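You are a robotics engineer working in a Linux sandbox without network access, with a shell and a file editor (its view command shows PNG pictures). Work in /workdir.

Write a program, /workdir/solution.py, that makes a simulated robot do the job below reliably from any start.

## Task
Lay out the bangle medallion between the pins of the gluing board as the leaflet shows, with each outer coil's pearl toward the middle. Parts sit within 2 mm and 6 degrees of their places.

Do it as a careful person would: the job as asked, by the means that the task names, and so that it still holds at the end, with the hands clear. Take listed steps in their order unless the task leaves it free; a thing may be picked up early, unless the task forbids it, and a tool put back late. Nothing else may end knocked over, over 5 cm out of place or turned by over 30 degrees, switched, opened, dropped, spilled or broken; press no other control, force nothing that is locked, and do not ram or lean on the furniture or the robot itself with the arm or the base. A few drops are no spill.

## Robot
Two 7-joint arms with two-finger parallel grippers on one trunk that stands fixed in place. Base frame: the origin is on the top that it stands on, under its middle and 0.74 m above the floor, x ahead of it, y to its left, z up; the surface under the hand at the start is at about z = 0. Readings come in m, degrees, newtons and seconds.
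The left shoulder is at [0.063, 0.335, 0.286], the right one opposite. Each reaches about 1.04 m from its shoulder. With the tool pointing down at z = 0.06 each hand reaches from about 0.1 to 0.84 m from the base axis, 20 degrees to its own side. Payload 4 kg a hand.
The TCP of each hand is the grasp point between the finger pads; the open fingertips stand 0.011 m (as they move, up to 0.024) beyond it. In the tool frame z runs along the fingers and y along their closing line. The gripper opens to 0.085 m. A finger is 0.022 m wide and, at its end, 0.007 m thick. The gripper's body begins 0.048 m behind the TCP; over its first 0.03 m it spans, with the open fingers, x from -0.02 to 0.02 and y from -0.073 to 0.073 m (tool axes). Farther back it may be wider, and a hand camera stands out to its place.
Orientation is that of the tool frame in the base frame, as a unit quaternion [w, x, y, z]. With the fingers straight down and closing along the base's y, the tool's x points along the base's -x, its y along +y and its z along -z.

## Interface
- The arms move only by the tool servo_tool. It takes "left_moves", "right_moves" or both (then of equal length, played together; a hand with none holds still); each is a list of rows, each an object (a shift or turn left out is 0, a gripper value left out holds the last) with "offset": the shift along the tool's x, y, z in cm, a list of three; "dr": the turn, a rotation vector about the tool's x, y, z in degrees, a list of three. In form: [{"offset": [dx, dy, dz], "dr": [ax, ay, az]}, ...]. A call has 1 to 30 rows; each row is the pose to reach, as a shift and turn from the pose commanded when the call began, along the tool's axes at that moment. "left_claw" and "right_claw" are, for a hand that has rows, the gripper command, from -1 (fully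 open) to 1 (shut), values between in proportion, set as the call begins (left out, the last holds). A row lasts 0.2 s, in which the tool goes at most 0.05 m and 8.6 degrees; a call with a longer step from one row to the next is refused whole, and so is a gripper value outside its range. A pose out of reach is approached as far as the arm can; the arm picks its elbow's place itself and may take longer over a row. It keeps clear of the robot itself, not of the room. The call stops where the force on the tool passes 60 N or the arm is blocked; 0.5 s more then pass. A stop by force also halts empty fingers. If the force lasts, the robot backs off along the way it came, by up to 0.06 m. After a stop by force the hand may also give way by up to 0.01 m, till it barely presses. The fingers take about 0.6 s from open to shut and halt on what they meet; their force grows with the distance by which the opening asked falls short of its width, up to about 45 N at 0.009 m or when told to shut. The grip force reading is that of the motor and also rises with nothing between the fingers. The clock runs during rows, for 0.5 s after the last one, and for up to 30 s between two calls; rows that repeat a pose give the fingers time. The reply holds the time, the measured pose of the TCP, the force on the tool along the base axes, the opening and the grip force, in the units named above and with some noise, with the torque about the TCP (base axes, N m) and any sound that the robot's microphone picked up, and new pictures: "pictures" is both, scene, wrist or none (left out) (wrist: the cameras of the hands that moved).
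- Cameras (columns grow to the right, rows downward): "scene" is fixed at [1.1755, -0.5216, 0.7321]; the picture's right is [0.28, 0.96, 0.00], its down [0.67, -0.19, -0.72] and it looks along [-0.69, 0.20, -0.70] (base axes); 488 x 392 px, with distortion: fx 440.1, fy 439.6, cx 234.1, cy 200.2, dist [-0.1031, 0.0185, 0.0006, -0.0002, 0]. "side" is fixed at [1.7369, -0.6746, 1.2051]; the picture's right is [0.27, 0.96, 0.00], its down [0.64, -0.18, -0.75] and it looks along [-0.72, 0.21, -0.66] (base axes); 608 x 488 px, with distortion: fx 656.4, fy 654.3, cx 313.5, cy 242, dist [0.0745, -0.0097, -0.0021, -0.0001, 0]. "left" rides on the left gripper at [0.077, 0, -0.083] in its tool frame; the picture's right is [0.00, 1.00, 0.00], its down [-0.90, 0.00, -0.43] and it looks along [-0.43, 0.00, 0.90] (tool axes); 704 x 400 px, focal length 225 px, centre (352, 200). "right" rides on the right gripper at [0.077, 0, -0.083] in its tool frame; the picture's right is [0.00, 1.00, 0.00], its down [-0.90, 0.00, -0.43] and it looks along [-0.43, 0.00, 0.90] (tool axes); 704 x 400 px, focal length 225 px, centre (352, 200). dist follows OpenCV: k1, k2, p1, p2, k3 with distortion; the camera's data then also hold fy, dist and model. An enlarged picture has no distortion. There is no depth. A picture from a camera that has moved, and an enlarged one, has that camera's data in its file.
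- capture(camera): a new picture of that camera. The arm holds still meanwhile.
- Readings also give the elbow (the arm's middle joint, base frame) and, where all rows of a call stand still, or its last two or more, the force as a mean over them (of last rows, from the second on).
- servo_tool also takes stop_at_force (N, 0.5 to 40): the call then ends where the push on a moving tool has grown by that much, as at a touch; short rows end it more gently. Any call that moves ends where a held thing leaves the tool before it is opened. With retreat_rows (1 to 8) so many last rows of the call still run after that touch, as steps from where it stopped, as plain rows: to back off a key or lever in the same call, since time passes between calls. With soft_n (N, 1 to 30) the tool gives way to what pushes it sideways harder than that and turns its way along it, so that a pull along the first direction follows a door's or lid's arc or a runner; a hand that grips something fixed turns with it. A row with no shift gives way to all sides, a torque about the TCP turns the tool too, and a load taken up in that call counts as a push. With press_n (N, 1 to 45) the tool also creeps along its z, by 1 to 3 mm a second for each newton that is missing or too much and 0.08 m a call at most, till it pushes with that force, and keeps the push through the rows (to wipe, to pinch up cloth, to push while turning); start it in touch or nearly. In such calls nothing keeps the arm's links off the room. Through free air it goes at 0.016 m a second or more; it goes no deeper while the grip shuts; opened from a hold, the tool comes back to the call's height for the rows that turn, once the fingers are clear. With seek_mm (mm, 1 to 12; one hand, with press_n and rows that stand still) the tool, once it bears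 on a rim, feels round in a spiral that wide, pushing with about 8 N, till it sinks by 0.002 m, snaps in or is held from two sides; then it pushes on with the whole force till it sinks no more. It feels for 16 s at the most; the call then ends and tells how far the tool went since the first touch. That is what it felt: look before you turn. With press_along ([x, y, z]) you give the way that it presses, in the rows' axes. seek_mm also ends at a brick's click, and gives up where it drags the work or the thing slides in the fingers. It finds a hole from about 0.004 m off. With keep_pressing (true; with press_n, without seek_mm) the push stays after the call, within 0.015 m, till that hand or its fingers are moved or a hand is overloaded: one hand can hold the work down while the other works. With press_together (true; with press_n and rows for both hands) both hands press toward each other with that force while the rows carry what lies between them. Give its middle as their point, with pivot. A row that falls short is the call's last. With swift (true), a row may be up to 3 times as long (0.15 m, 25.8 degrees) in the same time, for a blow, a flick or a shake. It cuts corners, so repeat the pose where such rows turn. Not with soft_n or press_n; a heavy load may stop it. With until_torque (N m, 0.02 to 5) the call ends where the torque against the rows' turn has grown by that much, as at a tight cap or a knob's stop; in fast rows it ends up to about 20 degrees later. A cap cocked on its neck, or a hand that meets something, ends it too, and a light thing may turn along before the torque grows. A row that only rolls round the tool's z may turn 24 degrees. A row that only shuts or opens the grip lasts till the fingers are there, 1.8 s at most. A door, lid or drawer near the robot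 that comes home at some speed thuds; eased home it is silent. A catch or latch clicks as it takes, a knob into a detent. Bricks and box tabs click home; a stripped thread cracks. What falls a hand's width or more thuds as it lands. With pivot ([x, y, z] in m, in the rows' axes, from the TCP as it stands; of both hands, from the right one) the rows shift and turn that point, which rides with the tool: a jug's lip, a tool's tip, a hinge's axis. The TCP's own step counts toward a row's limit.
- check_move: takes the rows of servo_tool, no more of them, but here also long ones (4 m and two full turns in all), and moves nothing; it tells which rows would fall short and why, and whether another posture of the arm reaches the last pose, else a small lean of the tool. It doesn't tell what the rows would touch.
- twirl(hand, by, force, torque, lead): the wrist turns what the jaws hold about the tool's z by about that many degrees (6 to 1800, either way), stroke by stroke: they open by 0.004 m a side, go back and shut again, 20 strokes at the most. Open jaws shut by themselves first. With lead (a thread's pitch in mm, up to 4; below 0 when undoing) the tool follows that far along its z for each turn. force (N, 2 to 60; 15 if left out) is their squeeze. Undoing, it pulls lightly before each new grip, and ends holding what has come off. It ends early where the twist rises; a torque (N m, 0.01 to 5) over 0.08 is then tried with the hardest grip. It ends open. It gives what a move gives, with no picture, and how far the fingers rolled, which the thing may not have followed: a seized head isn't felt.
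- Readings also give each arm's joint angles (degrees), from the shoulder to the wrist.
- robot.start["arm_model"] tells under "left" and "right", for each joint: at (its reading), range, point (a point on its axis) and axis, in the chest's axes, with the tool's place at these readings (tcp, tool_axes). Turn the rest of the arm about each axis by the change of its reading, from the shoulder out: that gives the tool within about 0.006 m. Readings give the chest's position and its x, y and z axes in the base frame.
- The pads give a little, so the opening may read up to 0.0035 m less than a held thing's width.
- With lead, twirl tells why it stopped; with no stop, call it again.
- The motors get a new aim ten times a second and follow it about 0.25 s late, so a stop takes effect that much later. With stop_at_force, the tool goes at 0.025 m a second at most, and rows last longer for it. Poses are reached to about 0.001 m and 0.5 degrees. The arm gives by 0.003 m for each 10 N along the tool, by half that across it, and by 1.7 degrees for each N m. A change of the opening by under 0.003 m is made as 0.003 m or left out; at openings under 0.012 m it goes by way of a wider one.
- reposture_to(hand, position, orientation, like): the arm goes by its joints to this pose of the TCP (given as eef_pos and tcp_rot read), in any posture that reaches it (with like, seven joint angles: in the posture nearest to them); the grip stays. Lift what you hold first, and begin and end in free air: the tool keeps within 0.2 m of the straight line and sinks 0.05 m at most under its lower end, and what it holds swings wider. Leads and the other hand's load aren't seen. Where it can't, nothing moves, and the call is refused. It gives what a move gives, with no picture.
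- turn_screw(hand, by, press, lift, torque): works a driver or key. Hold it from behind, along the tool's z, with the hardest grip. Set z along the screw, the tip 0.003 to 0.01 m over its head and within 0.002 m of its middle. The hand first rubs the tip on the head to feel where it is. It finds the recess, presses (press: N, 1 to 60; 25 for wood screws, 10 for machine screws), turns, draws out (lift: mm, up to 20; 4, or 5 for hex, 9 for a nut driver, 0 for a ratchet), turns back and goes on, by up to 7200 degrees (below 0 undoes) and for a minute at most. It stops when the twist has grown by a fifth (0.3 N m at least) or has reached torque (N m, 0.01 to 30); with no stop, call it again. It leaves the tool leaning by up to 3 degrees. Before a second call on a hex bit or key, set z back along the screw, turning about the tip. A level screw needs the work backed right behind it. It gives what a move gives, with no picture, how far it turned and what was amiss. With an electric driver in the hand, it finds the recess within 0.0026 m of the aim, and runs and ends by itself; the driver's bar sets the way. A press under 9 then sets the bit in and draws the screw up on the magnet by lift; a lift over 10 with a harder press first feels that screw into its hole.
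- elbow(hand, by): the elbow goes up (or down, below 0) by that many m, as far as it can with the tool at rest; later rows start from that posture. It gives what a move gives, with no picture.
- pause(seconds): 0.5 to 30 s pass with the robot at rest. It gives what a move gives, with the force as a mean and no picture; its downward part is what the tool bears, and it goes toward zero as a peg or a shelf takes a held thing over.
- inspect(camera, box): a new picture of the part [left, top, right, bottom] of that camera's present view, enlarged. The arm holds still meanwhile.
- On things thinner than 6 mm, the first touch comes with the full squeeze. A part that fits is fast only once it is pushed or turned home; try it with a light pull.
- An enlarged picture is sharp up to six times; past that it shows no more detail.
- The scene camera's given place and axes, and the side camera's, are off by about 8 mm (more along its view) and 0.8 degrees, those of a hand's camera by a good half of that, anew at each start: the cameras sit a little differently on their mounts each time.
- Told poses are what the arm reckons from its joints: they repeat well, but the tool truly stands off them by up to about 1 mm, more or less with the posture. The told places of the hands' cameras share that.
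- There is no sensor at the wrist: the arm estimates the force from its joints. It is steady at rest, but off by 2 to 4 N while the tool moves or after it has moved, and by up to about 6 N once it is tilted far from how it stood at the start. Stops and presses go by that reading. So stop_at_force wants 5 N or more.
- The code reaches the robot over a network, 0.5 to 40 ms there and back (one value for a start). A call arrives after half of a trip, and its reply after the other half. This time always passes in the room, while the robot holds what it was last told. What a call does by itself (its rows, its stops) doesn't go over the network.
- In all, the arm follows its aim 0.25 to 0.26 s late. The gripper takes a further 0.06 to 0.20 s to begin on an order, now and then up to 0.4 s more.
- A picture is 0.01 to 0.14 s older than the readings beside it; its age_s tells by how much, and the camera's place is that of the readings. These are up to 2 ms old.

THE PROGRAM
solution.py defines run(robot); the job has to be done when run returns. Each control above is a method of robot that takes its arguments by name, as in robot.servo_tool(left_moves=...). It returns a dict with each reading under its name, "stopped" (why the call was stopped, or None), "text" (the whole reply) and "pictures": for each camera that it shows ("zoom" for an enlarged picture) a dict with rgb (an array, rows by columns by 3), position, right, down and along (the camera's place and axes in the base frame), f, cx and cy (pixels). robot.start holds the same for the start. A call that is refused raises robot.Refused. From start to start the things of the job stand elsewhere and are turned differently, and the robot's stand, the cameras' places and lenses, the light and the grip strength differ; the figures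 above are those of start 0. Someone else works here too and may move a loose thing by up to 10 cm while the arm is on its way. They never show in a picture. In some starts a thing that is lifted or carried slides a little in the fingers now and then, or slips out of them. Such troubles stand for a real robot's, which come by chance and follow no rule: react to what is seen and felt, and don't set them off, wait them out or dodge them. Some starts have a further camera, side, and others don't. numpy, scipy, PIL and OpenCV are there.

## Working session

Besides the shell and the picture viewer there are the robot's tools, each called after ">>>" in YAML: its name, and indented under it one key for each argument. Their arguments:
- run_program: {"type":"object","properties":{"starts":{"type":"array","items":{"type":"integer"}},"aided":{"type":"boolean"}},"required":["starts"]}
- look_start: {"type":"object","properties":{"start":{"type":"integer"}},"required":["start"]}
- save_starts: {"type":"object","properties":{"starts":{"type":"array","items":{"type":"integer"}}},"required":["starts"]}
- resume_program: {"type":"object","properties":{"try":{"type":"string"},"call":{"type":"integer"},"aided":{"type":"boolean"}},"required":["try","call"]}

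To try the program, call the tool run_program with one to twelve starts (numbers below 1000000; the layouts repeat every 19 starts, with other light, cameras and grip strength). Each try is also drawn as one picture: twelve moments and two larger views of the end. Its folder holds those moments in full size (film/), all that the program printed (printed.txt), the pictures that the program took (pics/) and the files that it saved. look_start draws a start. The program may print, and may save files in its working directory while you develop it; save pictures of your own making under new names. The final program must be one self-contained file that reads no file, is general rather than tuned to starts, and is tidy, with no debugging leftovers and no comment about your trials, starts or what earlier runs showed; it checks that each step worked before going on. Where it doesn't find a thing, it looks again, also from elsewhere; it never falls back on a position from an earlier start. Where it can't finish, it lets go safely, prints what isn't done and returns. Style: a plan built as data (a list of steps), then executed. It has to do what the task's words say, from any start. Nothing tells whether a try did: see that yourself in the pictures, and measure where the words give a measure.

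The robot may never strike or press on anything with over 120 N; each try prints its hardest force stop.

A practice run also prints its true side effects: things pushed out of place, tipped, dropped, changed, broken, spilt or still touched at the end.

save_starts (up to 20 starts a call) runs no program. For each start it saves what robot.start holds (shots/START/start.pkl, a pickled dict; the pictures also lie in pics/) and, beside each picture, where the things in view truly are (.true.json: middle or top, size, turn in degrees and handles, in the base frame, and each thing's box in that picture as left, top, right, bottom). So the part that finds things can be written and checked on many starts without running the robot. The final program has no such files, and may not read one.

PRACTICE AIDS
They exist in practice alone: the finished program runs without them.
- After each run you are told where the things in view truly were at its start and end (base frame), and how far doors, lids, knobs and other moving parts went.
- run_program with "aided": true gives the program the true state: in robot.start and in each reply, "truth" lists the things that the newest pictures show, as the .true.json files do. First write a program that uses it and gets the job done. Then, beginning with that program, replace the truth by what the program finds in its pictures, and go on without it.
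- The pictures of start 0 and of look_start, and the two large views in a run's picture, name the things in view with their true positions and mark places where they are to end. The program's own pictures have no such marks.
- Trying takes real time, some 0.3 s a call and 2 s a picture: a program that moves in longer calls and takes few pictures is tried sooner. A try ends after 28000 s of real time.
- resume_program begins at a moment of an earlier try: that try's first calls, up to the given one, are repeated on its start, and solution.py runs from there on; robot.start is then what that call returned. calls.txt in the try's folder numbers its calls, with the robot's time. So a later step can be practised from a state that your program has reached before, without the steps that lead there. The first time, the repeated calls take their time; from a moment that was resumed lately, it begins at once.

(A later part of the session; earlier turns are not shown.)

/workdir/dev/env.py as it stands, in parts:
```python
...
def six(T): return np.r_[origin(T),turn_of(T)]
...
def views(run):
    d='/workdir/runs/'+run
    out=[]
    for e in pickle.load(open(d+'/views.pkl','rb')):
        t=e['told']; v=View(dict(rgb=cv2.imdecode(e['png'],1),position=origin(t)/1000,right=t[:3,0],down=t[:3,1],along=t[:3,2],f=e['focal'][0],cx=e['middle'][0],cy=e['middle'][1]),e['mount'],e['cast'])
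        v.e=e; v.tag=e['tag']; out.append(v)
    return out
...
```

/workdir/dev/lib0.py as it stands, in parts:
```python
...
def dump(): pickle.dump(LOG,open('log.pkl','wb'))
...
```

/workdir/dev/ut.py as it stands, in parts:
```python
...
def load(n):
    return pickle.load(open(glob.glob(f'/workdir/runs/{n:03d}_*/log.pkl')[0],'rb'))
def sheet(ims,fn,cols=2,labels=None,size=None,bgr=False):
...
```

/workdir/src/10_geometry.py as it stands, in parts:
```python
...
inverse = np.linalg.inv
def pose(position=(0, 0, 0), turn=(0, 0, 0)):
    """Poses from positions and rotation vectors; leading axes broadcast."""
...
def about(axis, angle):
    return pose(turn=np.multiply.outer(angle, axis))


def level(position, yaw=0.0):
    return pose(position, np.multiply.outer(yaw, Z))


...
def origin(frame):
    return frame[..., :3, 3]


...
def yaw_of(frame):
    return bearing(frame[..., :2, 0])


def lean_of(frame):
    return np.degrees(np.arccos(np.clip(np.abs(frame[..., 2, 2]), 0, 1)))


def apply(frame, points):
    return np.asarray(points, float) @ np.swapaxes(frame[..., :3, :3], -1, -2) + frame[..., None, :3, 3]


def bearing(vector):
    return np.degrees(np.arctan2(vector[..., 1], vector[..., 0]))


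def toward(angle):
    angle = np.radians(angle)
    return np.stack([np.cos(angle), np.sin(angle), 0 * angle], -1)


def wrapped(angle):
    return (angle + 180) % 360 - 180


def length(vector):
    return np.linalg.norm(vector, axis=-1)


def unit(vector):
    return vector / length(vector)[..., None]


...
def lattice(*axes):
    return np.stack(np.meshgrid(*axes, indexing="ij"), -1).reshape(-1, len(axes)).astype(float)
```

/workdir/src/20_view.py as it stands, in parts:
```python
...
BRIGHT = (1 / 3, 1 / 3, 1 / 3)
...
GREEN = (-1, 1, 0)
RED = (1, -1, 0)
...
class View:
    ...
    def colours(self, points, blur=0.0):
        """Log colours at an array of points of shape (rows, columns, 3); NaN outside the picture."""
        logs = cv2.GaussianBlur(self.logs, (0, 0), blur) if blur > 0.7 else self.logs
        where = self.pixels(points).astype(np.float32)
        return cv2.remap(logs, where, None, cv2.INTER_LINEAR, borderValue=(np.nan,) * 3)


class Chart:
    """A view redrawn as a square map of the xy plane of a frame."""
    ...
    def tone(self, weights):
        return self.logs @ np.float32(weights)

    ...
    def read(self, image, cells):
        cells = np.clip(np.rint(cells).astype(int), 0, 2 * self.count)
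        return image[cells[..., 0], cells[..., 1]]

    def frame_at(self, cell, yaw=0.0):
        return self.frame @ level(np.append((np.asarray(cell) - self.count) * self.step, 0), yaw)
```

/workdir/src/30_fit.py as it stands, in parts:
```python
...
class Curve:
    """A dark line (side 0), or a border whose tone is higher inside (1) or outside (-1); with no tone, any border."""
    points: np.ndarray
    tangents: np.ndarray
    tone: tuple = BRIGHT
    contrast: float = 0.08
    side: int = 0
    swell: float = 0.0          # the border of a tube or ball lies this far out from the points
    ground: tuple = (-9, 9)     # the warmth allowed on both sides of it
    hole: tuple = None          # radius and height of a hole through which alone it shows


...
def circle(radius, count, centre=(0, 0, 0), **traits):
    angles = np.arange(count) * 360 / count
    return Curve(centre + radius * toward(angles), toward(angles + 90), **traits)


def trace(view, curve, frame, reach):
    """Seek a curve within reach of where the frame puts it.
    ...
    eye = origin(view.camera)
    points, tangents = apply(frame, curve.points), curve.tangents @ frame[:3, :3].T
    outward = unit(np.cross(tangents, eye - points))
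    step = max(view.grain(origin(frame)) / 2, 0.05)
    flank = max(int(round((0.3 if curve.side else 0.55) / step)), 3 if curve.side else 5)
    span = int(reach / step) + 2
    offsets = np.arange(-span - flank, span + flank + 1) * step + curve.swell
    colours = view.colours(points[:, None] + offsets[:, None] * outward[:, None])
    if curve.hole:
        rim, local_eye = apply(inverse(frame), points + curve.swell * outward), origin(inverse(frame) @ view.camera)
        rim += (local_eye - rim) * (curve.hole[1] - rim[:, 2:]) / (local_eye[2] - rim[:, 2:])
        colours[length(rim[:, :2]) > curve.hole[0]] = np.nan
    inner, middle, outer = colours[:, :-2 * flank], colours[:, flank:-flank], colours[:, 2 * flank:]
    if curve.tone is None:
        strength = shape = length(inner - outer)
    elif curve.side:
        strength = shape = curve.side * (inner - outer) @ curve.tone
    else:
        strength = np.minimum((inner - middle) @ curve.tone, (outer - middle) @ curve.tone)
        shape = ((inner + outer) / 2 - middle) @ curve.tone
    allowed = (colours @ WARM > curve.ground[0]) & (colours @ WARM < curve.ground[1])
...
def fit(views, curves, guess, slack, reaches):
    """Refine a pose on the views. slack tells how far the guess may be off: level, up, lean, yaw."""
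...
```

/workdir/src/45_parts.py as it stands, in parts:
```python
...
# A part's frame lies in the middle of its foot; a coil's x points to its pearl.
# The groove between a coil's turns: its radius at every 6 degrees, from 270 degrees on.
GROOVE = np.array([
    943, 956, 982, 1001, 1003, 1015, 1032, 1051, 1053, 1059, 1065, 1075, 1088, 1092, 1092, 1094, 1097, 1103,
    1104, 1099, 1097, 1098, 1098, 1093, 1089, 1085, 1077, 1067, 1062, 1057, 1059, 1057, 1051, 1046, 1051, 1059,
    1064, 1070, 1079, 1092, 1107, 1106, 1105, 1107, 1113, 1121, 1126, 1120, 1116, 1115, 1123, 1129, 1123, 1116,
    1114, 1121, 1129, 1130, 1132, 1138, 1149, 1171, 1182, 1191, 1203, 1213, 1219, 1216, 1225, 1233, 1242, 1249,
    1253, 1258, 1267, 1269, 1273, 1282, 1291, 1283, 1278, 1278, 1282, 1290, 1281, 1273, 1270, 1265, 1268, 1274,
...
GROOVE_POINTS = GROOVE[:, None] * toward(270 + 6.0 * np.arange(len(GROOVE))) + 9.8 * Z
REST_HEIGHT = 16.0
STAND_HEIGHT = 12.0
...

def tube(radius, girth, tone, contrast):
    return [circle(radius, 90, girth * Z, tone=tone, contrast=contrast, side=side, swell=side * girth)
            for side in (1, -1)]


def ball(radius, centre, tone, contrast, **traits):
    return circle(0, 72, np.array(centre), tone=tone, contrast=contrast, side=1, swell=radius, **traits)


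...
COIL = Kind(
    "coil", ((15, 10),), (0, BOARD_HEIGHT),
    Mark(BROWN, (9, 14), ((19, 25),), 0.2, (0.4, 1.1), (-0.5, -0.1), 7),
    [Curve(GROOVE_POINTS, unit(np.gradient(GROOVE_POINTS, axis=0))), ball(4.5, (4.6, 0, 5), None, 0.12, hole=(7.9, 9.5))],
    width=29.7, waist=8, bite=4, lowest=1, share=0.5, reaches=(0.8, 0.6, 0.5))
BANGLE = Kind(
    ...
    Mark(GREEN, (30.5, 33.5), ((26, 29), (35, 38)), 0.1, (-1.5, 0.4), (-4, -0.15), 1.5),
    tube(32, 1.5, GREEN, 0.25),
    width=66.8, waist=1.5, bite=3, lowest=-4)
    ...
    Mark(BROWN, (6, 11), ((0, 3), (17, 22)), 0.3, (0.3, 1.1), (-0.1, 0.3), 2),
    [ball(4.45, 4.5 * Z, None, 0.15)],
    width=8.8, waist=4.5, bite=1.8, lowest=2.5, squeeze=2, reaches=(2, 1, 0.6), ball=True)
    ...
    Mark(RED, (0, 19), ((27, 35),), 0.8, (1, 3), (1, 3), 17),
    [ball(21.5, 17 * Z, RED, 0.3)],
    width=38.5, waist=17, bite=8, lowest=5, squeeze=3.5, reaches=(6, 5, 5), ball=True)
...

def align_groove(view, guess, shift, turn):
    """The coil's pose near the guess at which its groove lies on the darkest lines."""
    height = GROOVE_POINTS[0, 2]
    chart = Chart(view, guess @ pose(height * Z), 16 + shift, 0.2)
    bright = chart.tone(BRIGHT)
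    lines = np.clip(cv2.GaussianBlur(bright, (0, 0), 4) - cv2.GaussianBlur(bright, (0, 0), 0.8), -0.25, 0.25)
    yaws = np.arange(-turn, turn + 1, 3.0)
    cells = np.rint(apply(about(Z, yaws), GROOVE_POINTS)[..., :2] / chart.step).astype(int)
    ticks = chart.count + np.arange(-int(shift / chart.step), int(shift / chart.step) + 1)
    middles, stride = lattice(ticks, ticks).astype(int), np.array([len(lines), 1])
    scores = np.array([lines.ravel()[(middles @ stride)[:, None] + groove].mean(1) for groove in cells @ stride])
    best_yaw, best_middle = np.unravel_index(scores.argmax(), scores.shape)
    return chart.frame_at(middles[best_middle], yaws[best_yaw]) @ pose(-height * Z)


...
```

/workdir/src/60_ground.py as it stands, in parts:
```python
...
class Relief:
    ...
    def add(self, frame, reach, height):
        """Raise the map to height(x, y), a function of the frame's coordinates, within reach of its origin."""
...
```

View /workdir/dev/a.png

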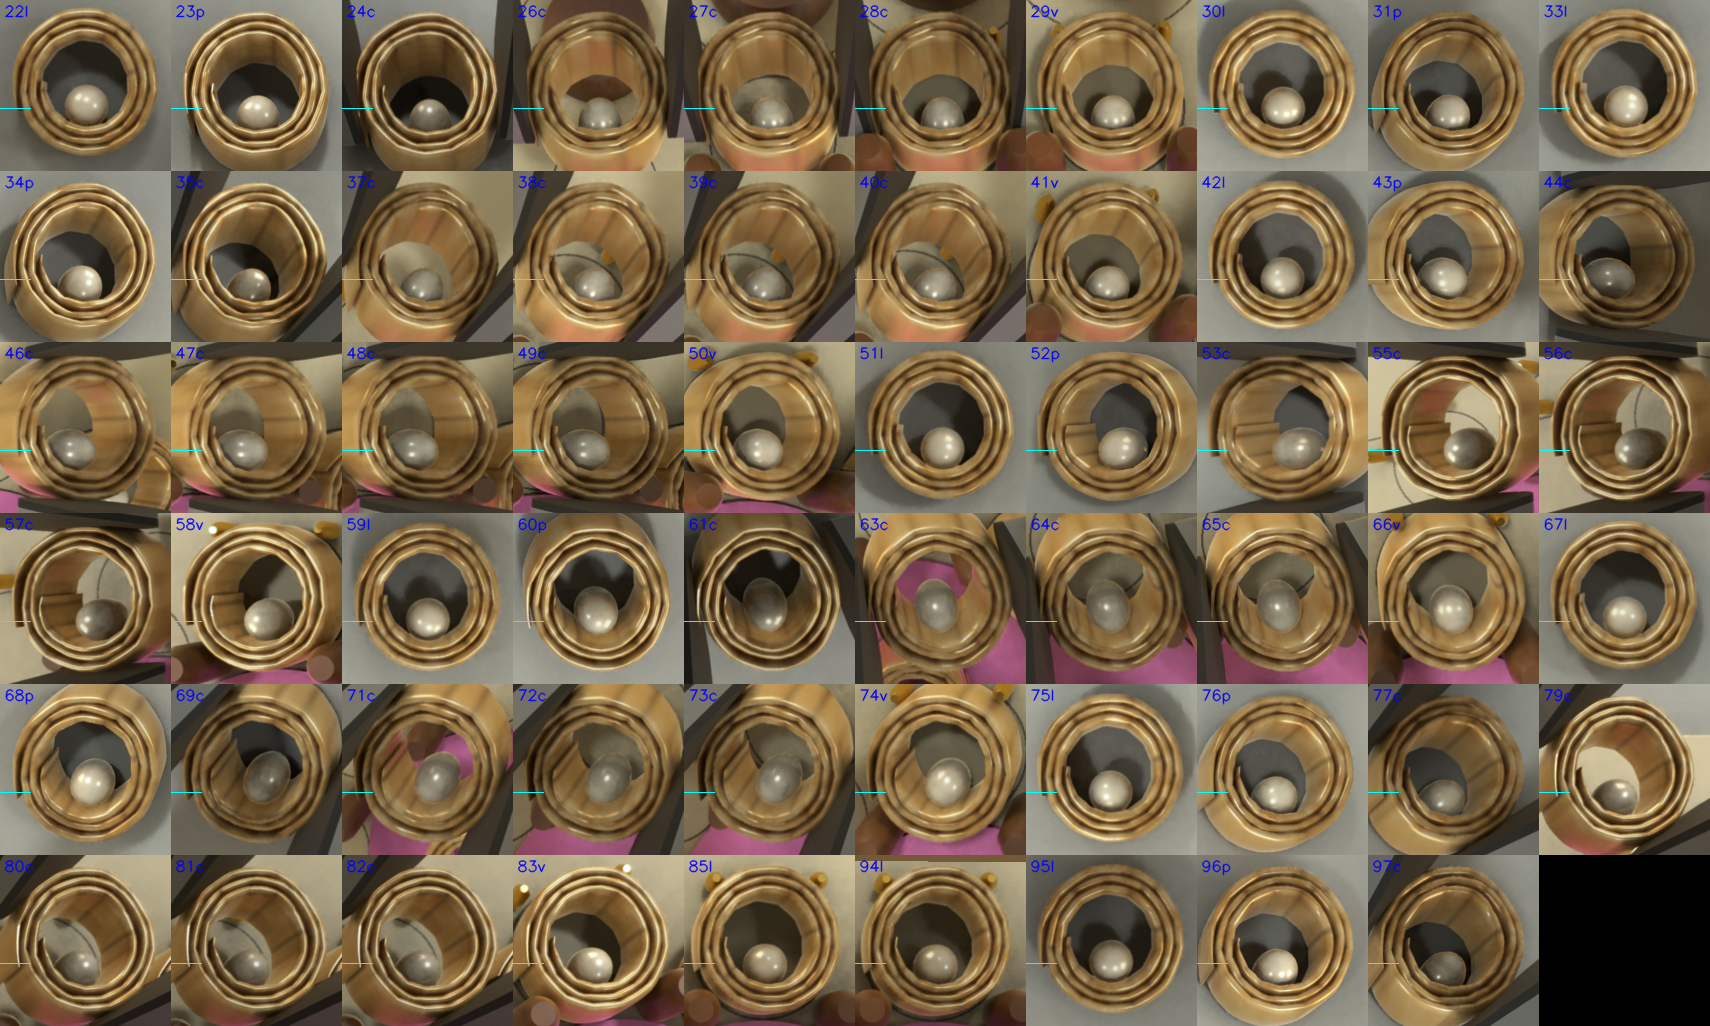

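```bash
cd /workdir/dev && cat > t10.py <<'E'
from env import *
V=views('011_start1'); D=pickle.load(open('coil011.pkl','rb'))
D=[d for d in D if d[0]<85]
ang=np.r_[-18,-12,-6,0:6.0*len(GROOVE):6][3:]+270-1.0
G=apply(about(Z,1.1),GROOVE_POINTS)+[0.4,0,0]
A=np.unwrap(np.radians(bearing(G))); R=length(G[:,:2])
ang=np.degrees(A[0]).round()+6.0*np.arange(len(G)); R=np.interp(ang,np.degrees(A),R); gz=9.8
F=[d[2]@pose([-0.4,0,0]) for d in D]
pearl=np.array([4.8,0,4.8,4.5])
for it in range(4):
    P=R[:,None]*toward(ang)+gz*Z; c=Curve(P,unit(np.gradient(ndimage.gaussian_filter1d(P,1,axis=0,mode='nearest'),axis=0)))
    res=np.full((len(D),len(P)),np.nan); sl=res.copy(); rows=[]
    for k,(i,tag,_) in enumerate(D):
        v=V[i]; F[k]=fit([v],[c],F[k],(3,3,0.01,0.01),(0.8,0.6,0.5)).frame
        tb,_=trace(v,c,F[k],0.6); loc,n,d=np.split(tb,[3,6],1); idx=[np.argmin(length(P-l)) for l in loc]
        miss=d[:,0]-(n*apply(F[k],loc)).sum(1); nl=n@F[k][:3,:3]; rad=(nl*toward(ang[idx])).sum(1)
        res[k,idx]=miss/rad; sl[k,idx]=nl[:,2]/rad
        b=ball(pearl[3],pearl[:3],None,0.12,hole=(7.7,9.5)); tb,_=trace(v,b,F[k],0.8 if it<2 else 0.5); loc,n,d=np.split(tb,[3,6],1)
        nl=n@F[k][:3,:3]; rows.append(np.c_[nl,np.ones(len(nl)),d[:,0]-(n*apply(F[k],loc)).sum(1),np.full(len(nl),k)])
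    dr=np.nanmedian(res,0); R=R+np.nan_to_num(dr)
    rows=np.vstack(rows)
    s=optimize.least_squares(lambda x:rows[:,:4]@x-rows[:,4],np.zeros(4),loss='cauchy',f_scale=0.1); pearl=pearl+s.x
    print('groove mad',np.nanmedian(abs(res-dr)).round(3),'pearl',pearl,'mad',np.median(abs(s.fun)).round(3),len(rows))
print(ang[0],(R*100).round().astype(int).tolist())
print('found',np.isfinite(res).mean(0).round(1))
print('spread',np.nanmedian(abs(res-dr),0).round(2))
pickle.dump((ang,R,pearl,[(d[0],d[1],f) for d,f in zip(D,F)]),open('coilcal.pkl','wb'))
E
python t10.py
```

```text
groove mad 0.057 pearl [5.07 0.1  5.13 4.48] mad 0.092 2386
groove mad 0.059 pearl [5.1  0.11 5.12 4.5 ] mad 0.089 2329
groove mad 0.059 pearl [5.11 0.11 5.11 4.5 ] mad 0.09 2314
groove mad 0.06 pearl [5.11 0.11 5.11 4.5 ] mad 0.09 2313
-86.0 [937, 962, 990, 1012, 1019, 1033, 1059, 1078, 1087, 1096, 1105, 1119, 1127, 1130, 1132, 1132, 1141, 1145, 1135, 1131, 1132, 1131, 1123, 1114, 1107, 1094, 1084, 1075, 1066, 1061, 1054, 1044, 1036, 1037, 1039, 1038, 1040, 1046, 1060, 1075, 1075, 1068, 1070, 1074, 1080, 1084, 1084, 1080, 1078, 1082, 1092, 1098, 1087, 1084, 1088, 1103, 1116, 1118, 1126, 1137, 1153, 1181, 1192, 1204, 1219, 1234, 1240, 1246, 1258, 1269, 1287, 1285, 1291, 1302, 1307, 1308, 1318, 1325, 1324, 1315, 1311, 1312, 1315, 1304, 1294, 1289, 1279, 1273, 1278, 1262, 1255, 1248, 1250, 1242, 1238, 1240, 1246, 1259, 1260, 1258, 1258, 1263, 1268, 1267, 1261, 1262, 1261, 1263, 1260, 1257, 1254, 1249, 1256, 1268, 1269, 1271, 1285, 1299, 1317, 1324, 1344, 1368, 1385, 1423, 1456]
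found [1.  1.  1.  1.  1.  1.  1.  1.  1.  1.  1.  1.  1.  0.9 0.9 0.9 1.  1.  1.  1.  1.  1.  1.  1.  1.  1.  1.  1.  1.  1.  1.  1.  1.  1.  1.  1.  1.  1.  1.  1.  1.  1.
 1.  1.  1.  1.  1.  1.  1.  1.  1.  0.9 1.  1.  1.  1.  1.  1.  1.  1.  1.  1.  1.  1.  1.  1.  1.  1.  1.  1.  1.  1.  1.  1.  1.  1.  1.  1.  1.  1.  1.  1.  1.  1.
 1.  1.  1.  1.  1.  0.9 1.  0.9 1.  1.  1.  0.8 0.9 1.  0.9 1.  1.  1.  1.  1.  1.  1.  1.  1.  1.  1.  1.  1.  1.  1.  1.  1.  1.  1.  1.  1.  1.  1.  1.  1.  0.4]
spread [0.1  0.06 0.05 0.04 0.05 0.09 0.1  0.05 0.04 0.05 0.07 0.07 0.12 0.09 0.03 0.02 0.06 0.04 0.04 0.04 0.04 0.06 0.07 0.06 0.06 0.04 0.05 0.07 0.08 0.05 0.04 0.05 0.05
 0.07 0.07 0.12 0.04 0.02 0.05 0.03 0.09 0.15 0.14 0.09 0.06 0.05 0.05 0.05 0.05 0.04 0.04 0.05 0.05 0.06 0.07 0.05 0.04 0.05 0.05 0.06 0.07 0.1  0.03 0.04 0.04 0.05
 0.07 0.06 0.05 0.09 0.12 0.09 0.09 0.04 0.06 0.06 0.06 0.05 0.04 0.06 0.03 0.04 0.07 0.06 0.04 0.05 0.05 0.06 0.05 0.09 0.11 0.07 0.08 0.11 0.1  0.07 0.08 0.09 0.08
 0.07 0.07 0.08 0.05 0.06 0.03 0.04 0.04 0.06 0.11 0.07 0.04 0.03 0.04 0.03 0.05 0.07 0.06 0.04 0.06 0.06 0.07 0.05 0.13 0.08 0.23]
```

```bash
cd /workdir/dev && cat > t11.py <<'E'
from env import *
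V=views('011_start1'); ang,R,pearl,D=pickle.load(open('coilcal.pkl','rb'))
ang,R=ang[:-1],R[:-1]
P=R[:,None]*toward(ang)+9.8*Z
g=Curve(P,unit(np.gradient(P,axis=0)))
def mk(n): return circle(0,n,np.array([5.1,0.1,5.1]),tone=None,contrast=0.12,side=1,swell=4.5,hole=(7.7,9.5))
rng=np.random.default_rng(0)
for name,cs,reaches,sl in (('g',[g],(0.8,0.6,0.5,.5),8),('g+p',[g,mk(72)],(0.8,0.6,0.5,.5),8),('g+p wide',[g,mk(72)],(1,0.8,0.6,0.5,.5),8),('g+p s3',[g,mk(72)],(0.8,0.6,0.5,.5),3),('g+p144',[g,mk(144)],(0.8,0.6,0.5,.5),8)):
    E=[];B=[];S=[]
    for i,tag,F in D:
        fs=[fit([V[i]],cs,pose(rng.normal(0,.1,3))@F@about(Z,o),(3,3,0.01,sl),reaches) for o in (-12,-6,0,6,12)]
        e=[yaw_of(inverse(F)@f.frame) for f in fs]; E.append(e); b=np.argmax([f.count for f in fs]); B.append(e[b]); S.append(fs[b].share)
    E=np.array(E);B=np.array(B)
    print(name,'rms',np.sqrt((E**2).mean(0)),'max',abs(E).max(0),'best rms %.2f max %.1f'%(np.sqrt((B**2).mean()),abs(B).max()),'share',np.min(S).round(2),np.median(S).round(2))
E
python t11.py
```

```text
g rms [4.37 2.1  1.   2.18 4.47] max [10.26  5.76  2.56  5.03  9.55] best rms 2.63 max 6.1 share 0.85 0.96
g+p rms [1.7  1.56 2.12 2.46 2.82] max [6.26 5.84 8.06 8.8  9.3 ] best rms 2.35 max 8.1 share 0.83 0.93
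g+p wide rms [1.62 1.86 2.11 2.46 2.82] max [5.37 7.09 8.02 8.77 9.39] best rms 2.21 max 7.2 share 0.83 0.94
g+p s3 rms [7.48 2.7  0.78 3.13 7.86] max [10.31  4.94  2.15  7.56 10.69] best rms 2.86 max 10.7 share 0.83 0.93
g+p144 rms [1.85 2.28 2.4  2.59 2.8 ] max [6.53 8.13 8.57 9.03 9.48] best rms 2.46 max 8.1 share 0.78 0.93
```

```bash
cd /workdir/dev && cat > t12.py <<'E'
from env import *
V=views('011_start1'); ang,R,pearl,D=pickle.load(open('coilcal.pkl','rb'))
rr=np.arange(7,16.01,0.1); th=np.arange(0,360,1.0)
PP=rr[None,:,None]*toward(th)[:,None,:]+9.8*Z
def feat(v,F,s1=1.5,s2=6):
    b=np.float32(v.colours(apply(F,PP.reshape(-1,3)).reshape(PP.shape))@BRIGHT)
    f=ndimage.gaussian_filter(b,(1,s1),mode=('wrap','nearest'))-ndimage.gaussian_filter(b,(1,s2),mode=('wrap','nearest'))
    return np.clip(f,-.25,.25)
Fs=np.array([feat(V[i],F) for i,_,F in D]); grp=np.array([V[i].e['step'] for i,_,_ in D])
def hp(f,s): return f-ndimage.gaussian_filter1d(f,s,axis=0,mode='wrap') if s else f
def est(f,t):
    c=np.fft.irfft((np.fft.rfft(f,axis=0)*np.conj(np.fft.rfft(t,axis=0))).sum(1))/np.linalg.norm(f)/np.linalg.norm(t)
    k=c.argmax(); a,b,d=c[k-1],c[k],c[(k+1)%360]
    o=np.abs(wrapped(th-k))>8
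    return wrapped(k+0.5*(a-d)/(a-2*b+d)),b,c[o].max()
for s in (0,20,10,5):
  for mode in ('mean','nadir'):
    r=np.array([est(hp(Fs[k],s),hp(Fs[grp!=grp[k]].mean(0) if mode=='mean' else Fs[0],s)) for k in range(1,len(D))])
    print(s,mode,'rms %.2f max %.1f'%(np.sqrt((r[:,0]**2).mean()),abs(r[:,0]).max()),'peak',r[:,1].min().round(2),np.median(r[:,1]).round(2),'margin',(r[:,1]-r[:,2]).min().round(2),np.median(r[:,1]-r[:,2]).round(2))
m=Fs.mean(0).T
sheet([np.uint8(np.clip(128+500*x,0,255)) for x in (m,hp(m.T,10).T*2,Fs[3].T,Fs[-3].T)],'a.png',1,size=(1440,273))
E
python t12.py
```

```text
0 mean rms 2.50 max 7.4 peak 0.63 0.75 margin 0.03 0.09
0 nadir rms 1.83 max 5.7 peak 0.47 0.67 margin 0.03 0.08
20 mean rms 1.57 max 4.3 peak 0.32 0.61 margin 0.1 0.28
20 nadir rms 1.28 max 3.8 peak 0.31 0.49 margin 0.13 0.25
10 mean rms 1.00 max 2.8 peak 0.31 0.5 margin 0.24 0.39
10 nadir rms 1.05 max 2.7 peak 0.26 0.38 margin 0.18 0.31
5 mean rms 0.96 max 2.4 peak 0.24 0.39 margin 0.18 0.32
5 nadir rms 1.00 max 2.5 peak 0.18 0.27 margin 0.12 0.21
```

View /workdir/dev/a.png

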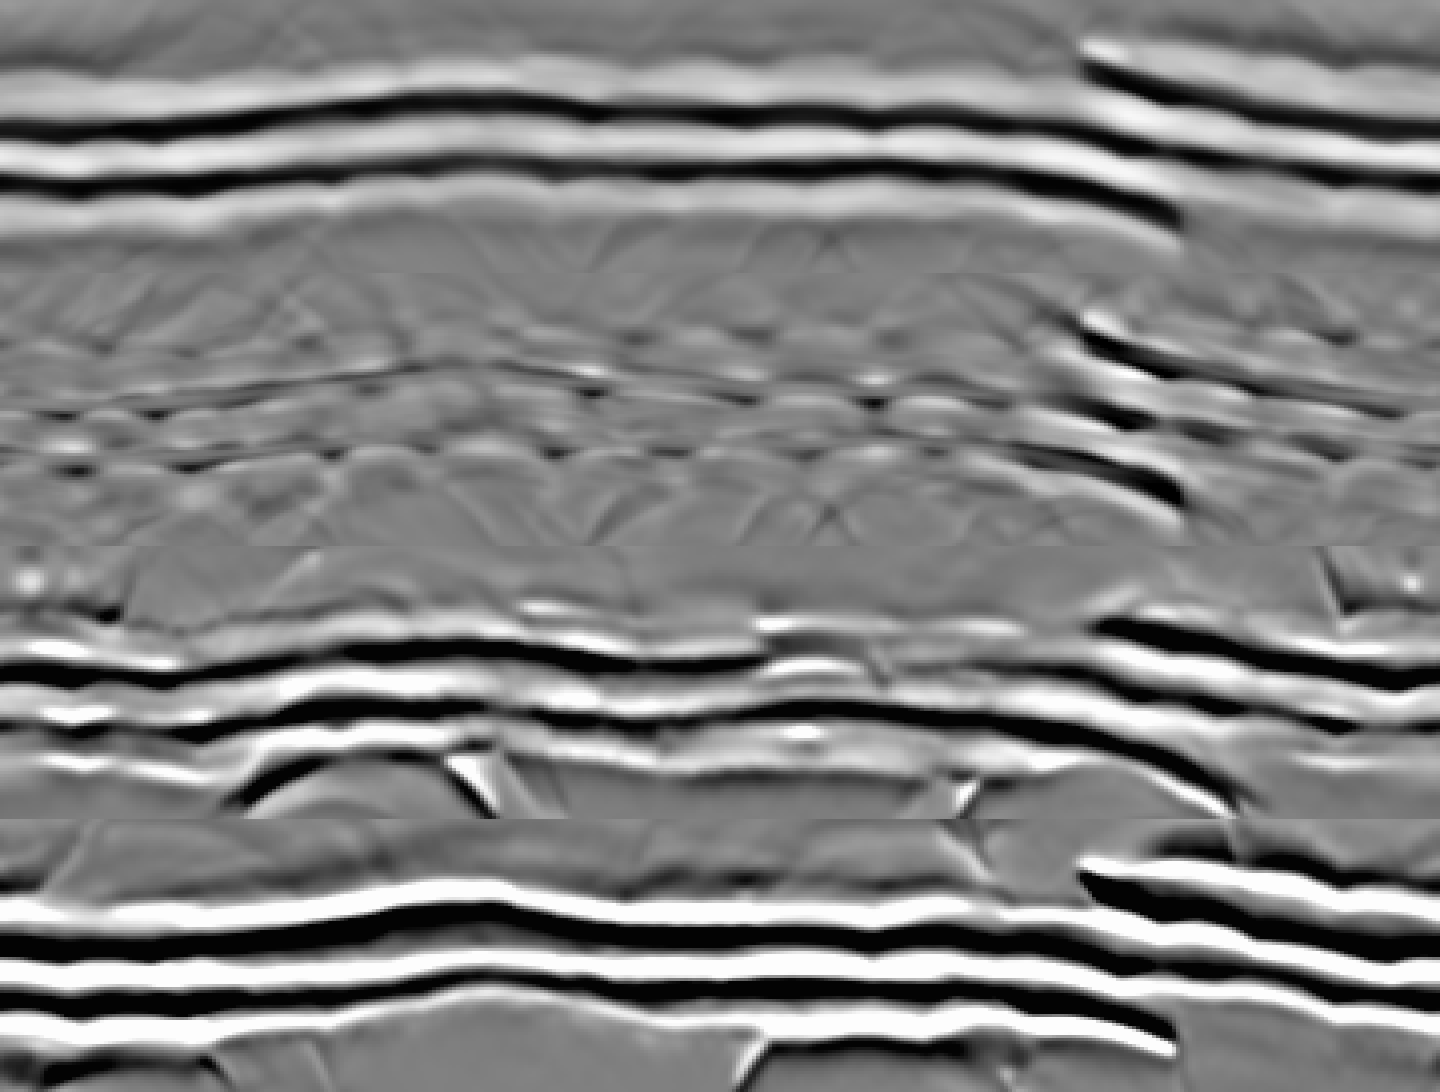

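```bash
cd /workdir/dev && cat > t13.py <<'E'
from env import *
V=views('011_start1'); ang,R,pearl,D=pickle.load(open('coilcal.pkl','rb'))
ang,R=ang[:-1],R[:-1]
P=R[:,None]*toward(ang)+9.8*Z
g=Curve(P,unit(np.gradient(P,axis=0)))
rr=np.arange(7,16.01,0.1); th=np.arange(0,360,1.0)
PP=rr[None,:,None]*toward(th)[:,None,:]+9.8*Z
def G(b,s): return ndimage.gaussian_filter(b,s,mode=('wrap','nearest'))
def filt(b,s):
    f=np.clip(G(b,(1,1.5))-G(b,(1,6)),-.25,.25); return f-G(f,(s,0))
def est(f,t):
    c=np.fft.irfft((np.fft.rfft(f,axis=0)*np.conj(np.fft.rfft(t,axis=0))).sum(1))/np.linalg.norm(f)/np.linalg.norm(t)
    k=c.argmax(); a,b,d=c[k-1],c[k],c[(k+1)%360]
    o=np.abs(wrapped(th-k))>8
    return wrapped(k+0.5*(a-d)/(a-2*b+d)),b,c[o].max()
def synth(a0,a1,w):
    A=np.arange(a0,a1+1); r=np.interp(A,np.r_[ang[0]-6,ang,ang[-1]+6],np.r_[R[0]-.25,R,R[-1]+.3]); t=np.zeros((360,len(rr)))
    np.add.at(t,A%360,-0.6*np.exp(-0.5*((rr-r[:,None])/w)**2)); return t
Bs={}
for o in (0,-12,12):
    Bs[o]=[]
    for i,_,F in D:
        f=fit([V[i]],[g],F@about(Z,o),(3,3,0.01,0.01),(0.8,0.6,0.5)).frame@about(Z,-o)
        Bs[o].append(np.float32(V[i].colours(apply(f,PP.reshape(-1,3)).reshape(PP.shape))@BRIGHT))
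for a0,a1,w,s in ((-90,654,.3,7),(-88,654,.3,7),(-90,656,.3,7),(-90,652,.3,7),(-90,654,.4,7),(-90,654,.3,4),(-90,654,.3,12)):
    t=filt(synth(a0,a1-18 if a1>ang[-1]+18 else a1,w),s)
    out=[]
    for o in Bs:
        r=np.array([est(filt(b,s),t) for b in Bs[o]])
        out.append('mean %.1f sd %.2f max %.1f pk %.2f mg %.2f'%(r[:,0].mean(),r[:,0].std(),abs(r[:,0]).max(),r[:,1].min(),(r[:,1]-r[:,2]).min()))
    print(a0,a1,w,s,' | '.join(out))
print(ang[-1])
E
python t13.py
```

```text
-90 654 0.3 7 mean 0.3 sd 1.11 max 2.6 pk 0.26 mg 0.19 | mean -2.5 sd 1.07 max 4.4 pk 0.19 mg 0.10 | mean 3.0 sd 1.74 max 6.2 pk 0.20 mg 0.09
-88 654 0.3 7 mean 0.0 sd 1.18 max 3.1 pk 0.26 mg 0.20 | mean -2.7 sd 1.12 max 4.8 pk 0.18 mg 0.10 | mean 2.8 sd 1.83 max 6.0 pk 0.19 mg 0.08
-90 656 0.3 7 mean -0.0 sd 1.19 max 3.1 pk 0.25 mg 0.20 | mean -2.7 sd 1.06 max 4.7 pk 0.20 mg 0.11 | mean 2.8 sd 1.76 max 5.9 pk 0.21 mg 0.10
-90 652 0.3 7 mean 0.5 sd 1.13 max 2.7 pk 0.25 mg 0.19 | mean -2.4 sd 1.14 max 4.3 pk 0.18 mg 0.10 | mean 3.3 sd 1.63 max 5.8 pk 0.20 mg 0.09
-90 654 0.4 7 mean 0.4 sd 1.15 max 2.7 pk 0.26 mg 0.20 | mean -2.1 sd 1.09 max 4.2 pk 0.19 mg 0.12 | mean 2.9 sd 1.73 max 6.2 pk 0.19 mg 0.05
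-90 654 0.3 4 mean 0.3 sd 1.04 max 2.4 pk 0.18 mg 0.12 | mean -1.8 sd 1.17 max 6.1 pk 0.12 mg 0.06 | mean 2.4 sd 1.80 max 8.5 pk 0.14 mg 0.08
-90 654 0.3 12 mean 0.3 sd 1.29 max 3.4 pk 0.29 mg 0.19 | mean -3.5 sd 1.37 max 6.1 pk 0.22 mg 0.11 | mean 4.2 sd 2.12 max 8.4 pk 0.24 mg 0.02
652.0
```

```bash
cd /workdir && grep -E '^==|held \[|lower' runs/011_start1/trace.txt | grep -v grip | sed -E 's/ +/ /g' | awk '/^==/{printf "\n%s:",$0;next} /held/{printf " H%s",substr($0,6)} /lower/{printf " L"}' ; echo; sed -n 1,12p runs/011_start1/calls.txt | cut -c1-250; cat dev/t6.py | head -50
```

```text
== centre piece: L H [ 0.5 -0.86 27.31] H [ 0.15 -0.22 26.91] L H [ 0.31 -0.75 27.32] L H [-0.04 -0.39 26.69]
== coil 1: L H [ 0.68 -0.05 27.29] H [ 2.4 -0.34 27.77] L H [ 2.57 -0.39 27.38] L H [ 2.39 -0.23 27.58]
== coil 2: L
== coil 2: L H [ 0.31 -0.49 27.39] H [ 2.69 -0.38 27.4 ] L H [ 2.52 -0.15 27.11] L H [ 2.26 0. 27.4 ] L H [ 2.04 0.01 27.2 ]
== coil 3: L H [-1.1 -0.39 29.29] H [-1.11 -0.05 29.39] L H [-0.67 -0.26 29.07] L H [-0.65 -0.18 29.31] L H [-0.69 -0.12 29.84]
== coil 4: L H [-0.44 -0.79 25.71] H [-2.66 -0.88 24.96] L H [-2.2 -0.77 25.25] L H [-2.43 -0.63 25.37]
== coil 5: L H [-0.78 -0.25 27.62] H [ 0.62 -0.38 28.02] L H [ 1.21 -0.37 27.61] L H [ 1.06 -0.31 27.69]
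== coil 6: L H [-0.95 -1. 28.4 ] H [-0.98 -0.66 28.1 ] L H [-0.3 -0.5 27.86] L H [-0.18 -0.4 27.93]
== coil 7: L H [ 1.7 0.42 28.15] H [-0.5 0.59 28.01] L H [-0.19 0.77 28.04] L H [-0.22 0.73 28.29] L H [-0.84 0.88 28.05]
== coil 7: L H [-0.9 -0.81 29.39] H [-2.23 0. 29.87] L H [-2.42 -0.02 29.39] L H [-2.2 -0.14 29.52]
== coil 7:
1 4.1 s servo_tool
2 4.8 s servo_tool
3 7.3 s servo_tool
4 8.3 s servo_tool
5 8.3 s capture
6 10.6 s servo_tool
7 10.6 s inspect
8 13.3 s servo_tool
9 13.3 s inspect
10 15.9 s servo_tool
11 16.0 s inspect
12 18.6 s servo_tool
from env import *
M=pose([-2.96,-0.93,6.70],[-0.139,0.117,0.813])
L={l['tag']:l for l in load(7)}
C={'c154':(657.58,-467.23,334.0),'cm130':(626.46,-520.59,49.6),'c78':(564.51,-563.07,258.45),'cm53':(626.44,-336.9,126.8)}
ims=[]
for k,c in C.items():
    vs=[View(L[k+s]['pictures']['zoom'],M) for s in ('_top','_obl')]
    for v in vs:
        t=time.time(); sp=spot(v,COIL,level([c[0]+5,c[1]-4,0]),45,0.5); g=sp[0][1]
        sc,a=align_groove(v,g,3,180); f=fit([v],COIL.curves,a,(2,3,5,8),(0.7,0.5,0.4))
        print(k,'%.2f'%sp[0][0],origin(g)[:2]-c[:2],'%.3f'%sc,origin(a)[:2]-c[:2],'%.1f'%wrapped(yaw_of(a)-c[2]),six(inverse(level([*c[:2],0],c[2]))@f.frame),'%.2f'%f.share,'%.2f s'%(time.time()-t))
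        ims.append(overlay(v,COIL.curves,f.frame))
    f=fit(vs,COIL.curves,f.frame,(2,3,5,8),(0.7,0.5,0.4)); print('   joint',six(inverse(level([*c[:2],0],c[2]))@f.frame),'%.2f'%f.share)
for k,kind,c in (('pink',CENTRE,(471,-197)),('pearl',PEARL,(468,-290)),('ring',RING,(387,-316)),('bangle',BANGLE,(347,-233)),('pom',POMPOM,(304,-404))):
    vs=[View(L[k+s]['pictures']['zoom'],M) for s in ('_top','_obl')]
    for v in vs:
        sp=spot(v,kind,level([c[0]+5,c[1]-4,kind.levels[0]]),60,0.5); g=sp[0][1] if sp else level([*c,kind.levels[0]])
        f=fit([v],kind.curves,g,(3,3,5,.01),(4,3,2.5) if kind is POMPOM else (2.5,1.5,0.8,0.5))
        print(k,len(sp),origin(g),six(f.frame),'%.2f'%f.share)
    ims.append(overlay(v,kind.curves,f.frame))
    f=fit(vs,kind.curves,g,(3,3,5,.01),(4,3,2.5) if kind is POMPOM else (2.5,1.5,0.8,0.5)); print('   joint',six(f.frame),'%.2f'%f.share)
sheet(ims[:1]+ims[8:],'a.png',2)
```

```bash
cd /workdir && python - <<'E'
import re,pickle,numpy as np,textwrap
ang,R,pearl,D=pickle.load(open('dev/coilcal.pkl','rb'))
vals=(R[:-1]*100).round().astype(int).tolist()
tab=textwrap.fill(', '.join(map(str,vals)),114,initial_indent='    ',subsequent_indent='    ')
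s=open('src/45_parts.py').read()
a=s.index("# The groove between"); b=s.index("REST_HEIGHT")
s=s[:a]+f'''# The groove between a coil's turns: its radius at every 6 degrees.
GROOVE = np.array([
{tab}]) / 100
GROOVE_ANGLES = -86 + 6.0 * np.arange(len(GROOVE))
GROOVE_HEIGHT = 9.8
GROOVE_POINTS = GROOVE[:, None] * toward(GROOVE_ANGLES) + GROOVE_HEIGHT * Z
'''+s[b:]
s=s.replace('''    [Curve(GROOVE_POINTS, unit(np.gradient(GROOVE_POINTS, axis=0))), ball(4.5, (4.6, 0, 5), None, 0.12, hole=(7.9, 9.5))],
    width=29.7, waist=8, bite=4, lowest=1, share=0.5,''','''    [Curve(GROOVE_POINTS, unit(np.gradient(GROOVE_POINTS, axis=0)))],
    width=29.7, waist=8, bite=4, lowest=1, share=0.72,''')
s=s.replace('''def tube(radius, girth, tone, contrast):
    return [circle(radius, 90, girth * Z, tone=tone, contrast=contrast, side=side, swell=side * girth)
''','''def tube(radius, girth, tone, contrast, **traits):
    return [circle(radius, 90, girth * Z, tone=tone, contrast=contrast, side=side, swell=side * girth, **traits)
''')
s=s.replace('''def ball(radius, centre, tone, contrast, **traits):
    return circle(0, 72, np.array(centre), tone=tone, contrast=contrast, side=1, swell=radius, **traits)''','''def ball(radius, height, tone, contrast):
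    return [circle(0, 72, height * Z, tone=tone, contrast=contrast, side=1, swell=radius)]''')
s=s.replace("[ball(4.45, 4.5 * Z, None, 0.15)]","ball(4.45, 4.5, None, 0.15)").replace("[ball(21.5, 17 * Z, RED, 0.3)]","ball(21.5, 17, RED, 0.3)")
s=s.replace("tube(32, 1.5, GREEN, 0.25)","tube(32, 1.5, GREEN, 0.25, upper=True)")
a=s.index("def align_groove")
s=s[:a]+'''def align_groove(view, guess, doubt):
    """The coil's pose near the guess at which its groove lies on the darkest lines."""
    chart = Chart(view, guess @ pose(GROOVE_HEIGHT * Z), 15 + doubt, 0.25)
    bright = chart.tone(BRIGHT)
    lines = np.clip(cv2.GaussianBlur(bright, (0, 0), 3) - cv2.GaussianBlur(bright, (0, 0), 0.7), -0.2, 0.2)
    reach, best = int(15 / chart.step), (-np.inf, guess)
    for yaw in range(0, 360, 8):
        pattern = np.zeros((2 * reach + 1,) * 2, np.float32)
        pattern[tuple(np.rint(apply(about(Z, yaw), GROOVE_POINTS)[:, :2] / chart.step).astype(int).T + reach)] = 1
        _, score, _, (column, row) = cv2.minMaxLoc(cv2.matchTemplate(lines, pattern, cv2.TM_CCORR))
        if score > best[0]:
            best = (score, chart.frame_at((row + reach, column + reach), yaw) @ pose(-GROOVE_HEIGHT * Z))
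    return best[1]


def groove_turn(view, frame):
    """How far a coil is turned from the frame, told by the ends and the bends of its groove."""
    def bends(unwound):
        blurs = [ndimage.gaussian_filter(unwound, (1, width), mode=("wrap", "nearest")) for width in (1.5, 6)]
        lines = np.clip(blurs[0] - blurs[1], -0.25, 0.25)
        return np.fft.rfft(lines - ndimage.gaussian_filter1d(lines, 7, axis=0, mode="wrap"), axis=0)

    radii, angles = np.arange(7, 16, 0.1), np.arange(GROOVE_ANGLES[0] - 3, GROOVE_ANGLES[-1] + 4).astype(int)
    pattern = np.zeros((360, len(radii)))
    np.add.at(pattern, angles % 360, -0.6 * np.exp(-5 * (radii - np.interp(angles, GROOVE_ANGLES, GROOVE)[:, None]) ** 2))
    points = apply(frame, toward(np.arange(360.0))[:, None] * radii[:, None] + GROOVE_HEIGHT * Z)
    seen = np.nan_to_num(view.colours(points) @ BRIGHT)
    return wrapped(np.fft.irfft((bends(seen) * bends(pattern).conj()).sum(1), 1440).argmax() / 4)


def locate(view, kind, guess, doubt=4.0):
    """The part's pose within the doubt of the guess, or None if the view doesn't show it there."""
    def refine(start, lean):
        return fit([view], kind.curves, start, (3, 0.1 if kind.ball else 3, lean, 0.01), kind.reaches)

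    if kind is COIL:
        starts = [align_groove(view, guess, doubt)]
    else:
        ticks = np.linspace(-doubt, doubt, 2 * round(doubt / kind.reaches[0] / 1.5) + 1) * (doubt > 0.75 * kind.reaches[0])
        starts = guess @ pose(lattice(ticks, ticks, [0]))
    lean = 0.01 if kind.ball else 8
    found = max((refine(start, lean) for start in starts), key=lambda one: one.count)
    if lean_of(inverse(guess) @ found.frame) < 4.5:
        turn = yaw_of(inverse(guess) @ found.frame)
        found, lean = refine(pose(origin(found.frame - guess)) @ guess @ about(Z, turn), 0.01), 0.01
    for _ in range(3 if kind is COIL else 0):
        found = refine(found.frame @ about(Z, groove_turn(view, found.frame)), lean)
    return found if found.share > kind.share and found.count > 15 else None


'''
open('src/45_parts.py','w').write(s)
s=open('src/30_fit.py').read()
s=s.replace("    hole: tuple = None          # radius and height of a hole through which alone it shows\n","    upper: bool = False         # whether only the upper side counts, as on top of a stack\n")
a=s.index("    if curve.hole:"); b=s.index("    inner, middle, outer")
s=s[:a]+'''    if curve.upper:
        colours[curve.side * outward @ frame[:3, 2] < 0] = np.nan
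'''+s[b:]
open('src/30_fit.py','w').write(s)
E
cd dev && cat > t14.py <<'E'
from env import *
V=views('011_start1'); ang,R,pearl,D=pickle.load(open('coilcal.pkl','rb'))
rng=np.random.default_rng(0); r=[];t=time.time()
for i,tag,F in D:
    f=locate(V[i],COIL,pose(rng.normal(0,1,3)*[2,2,1])@F@about(Z,rng.uniform(0,360)),6)
    if not f: print(i,'none'); continue
    r.append([*six(inverse(F)@f.frame),f.share])
r=np.array(r); print(r.mean(0),r.std(0),abs(r).max(0),r.min(0),(time.time()-t)/len(D))
for i in (84,85,94):
    t=time.time(); f=locate(V[i],COIL,level([460,-419,18]),12); print(six(f.frame),f.share,time.time()-t)
# false fits
COIL.__dict__['share']=0
for i,z in ((22,18),(30,18),(42,18),(85,0),(32,0),(112,0),(113,0)):
    c=V[i].e['centre']; f=locate(V[i],COIL,level([*c[:2],z]),12); print(i,f and (six(f.frame),f.share))
E
python t14.py
```

```text
[ 0.01 -0.    0.    0.    0.    0.09  0.95] [0.04 0.03 0.08 0.   0.   1.39 0.05] [0.15 0.09 0.21 0.   0.   2.75 1.  ] [-0.1  -0.09 -0.17 -0.   -0.   -2.75  0.84] 0.11807163556416829
[ 461.97 -414.86   18.59    0.     -0.    -57.02] 1.0 0.14405179023742676
[ 461.94 -414.51   18.56   -0.     -0.    -57.02] 0.9919354838709677 0.1446692943572998
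[ 462.36 -414.58   18.83    0.     -0.    -56.26] 1.0 0.14060282707214355
22 (array([ 567.45, -566.17,   18.87,  -22.34,    3.06,  123.61]), 0.7016129032258065)
30 (array([ 626.05, -518.66,   19.45,   -0.  ,   -0.  ,    5.76]), 0.4274193548387097)
42 (array([ 628.65, -334.64,   18.72,    2.47,  -19.09,   -5.24]), 0.6532258064516129)
85 (array([ 462.93, -415.54,    1.11,    0.  ,    0.  ,  174.99]), 0.47580645161290325)
32 None
112 (array([ 195.24, -382.46,    0.14,   -0.  ,   -0.  ,  -57.25]), 0.12903225806451613)
113 None
```

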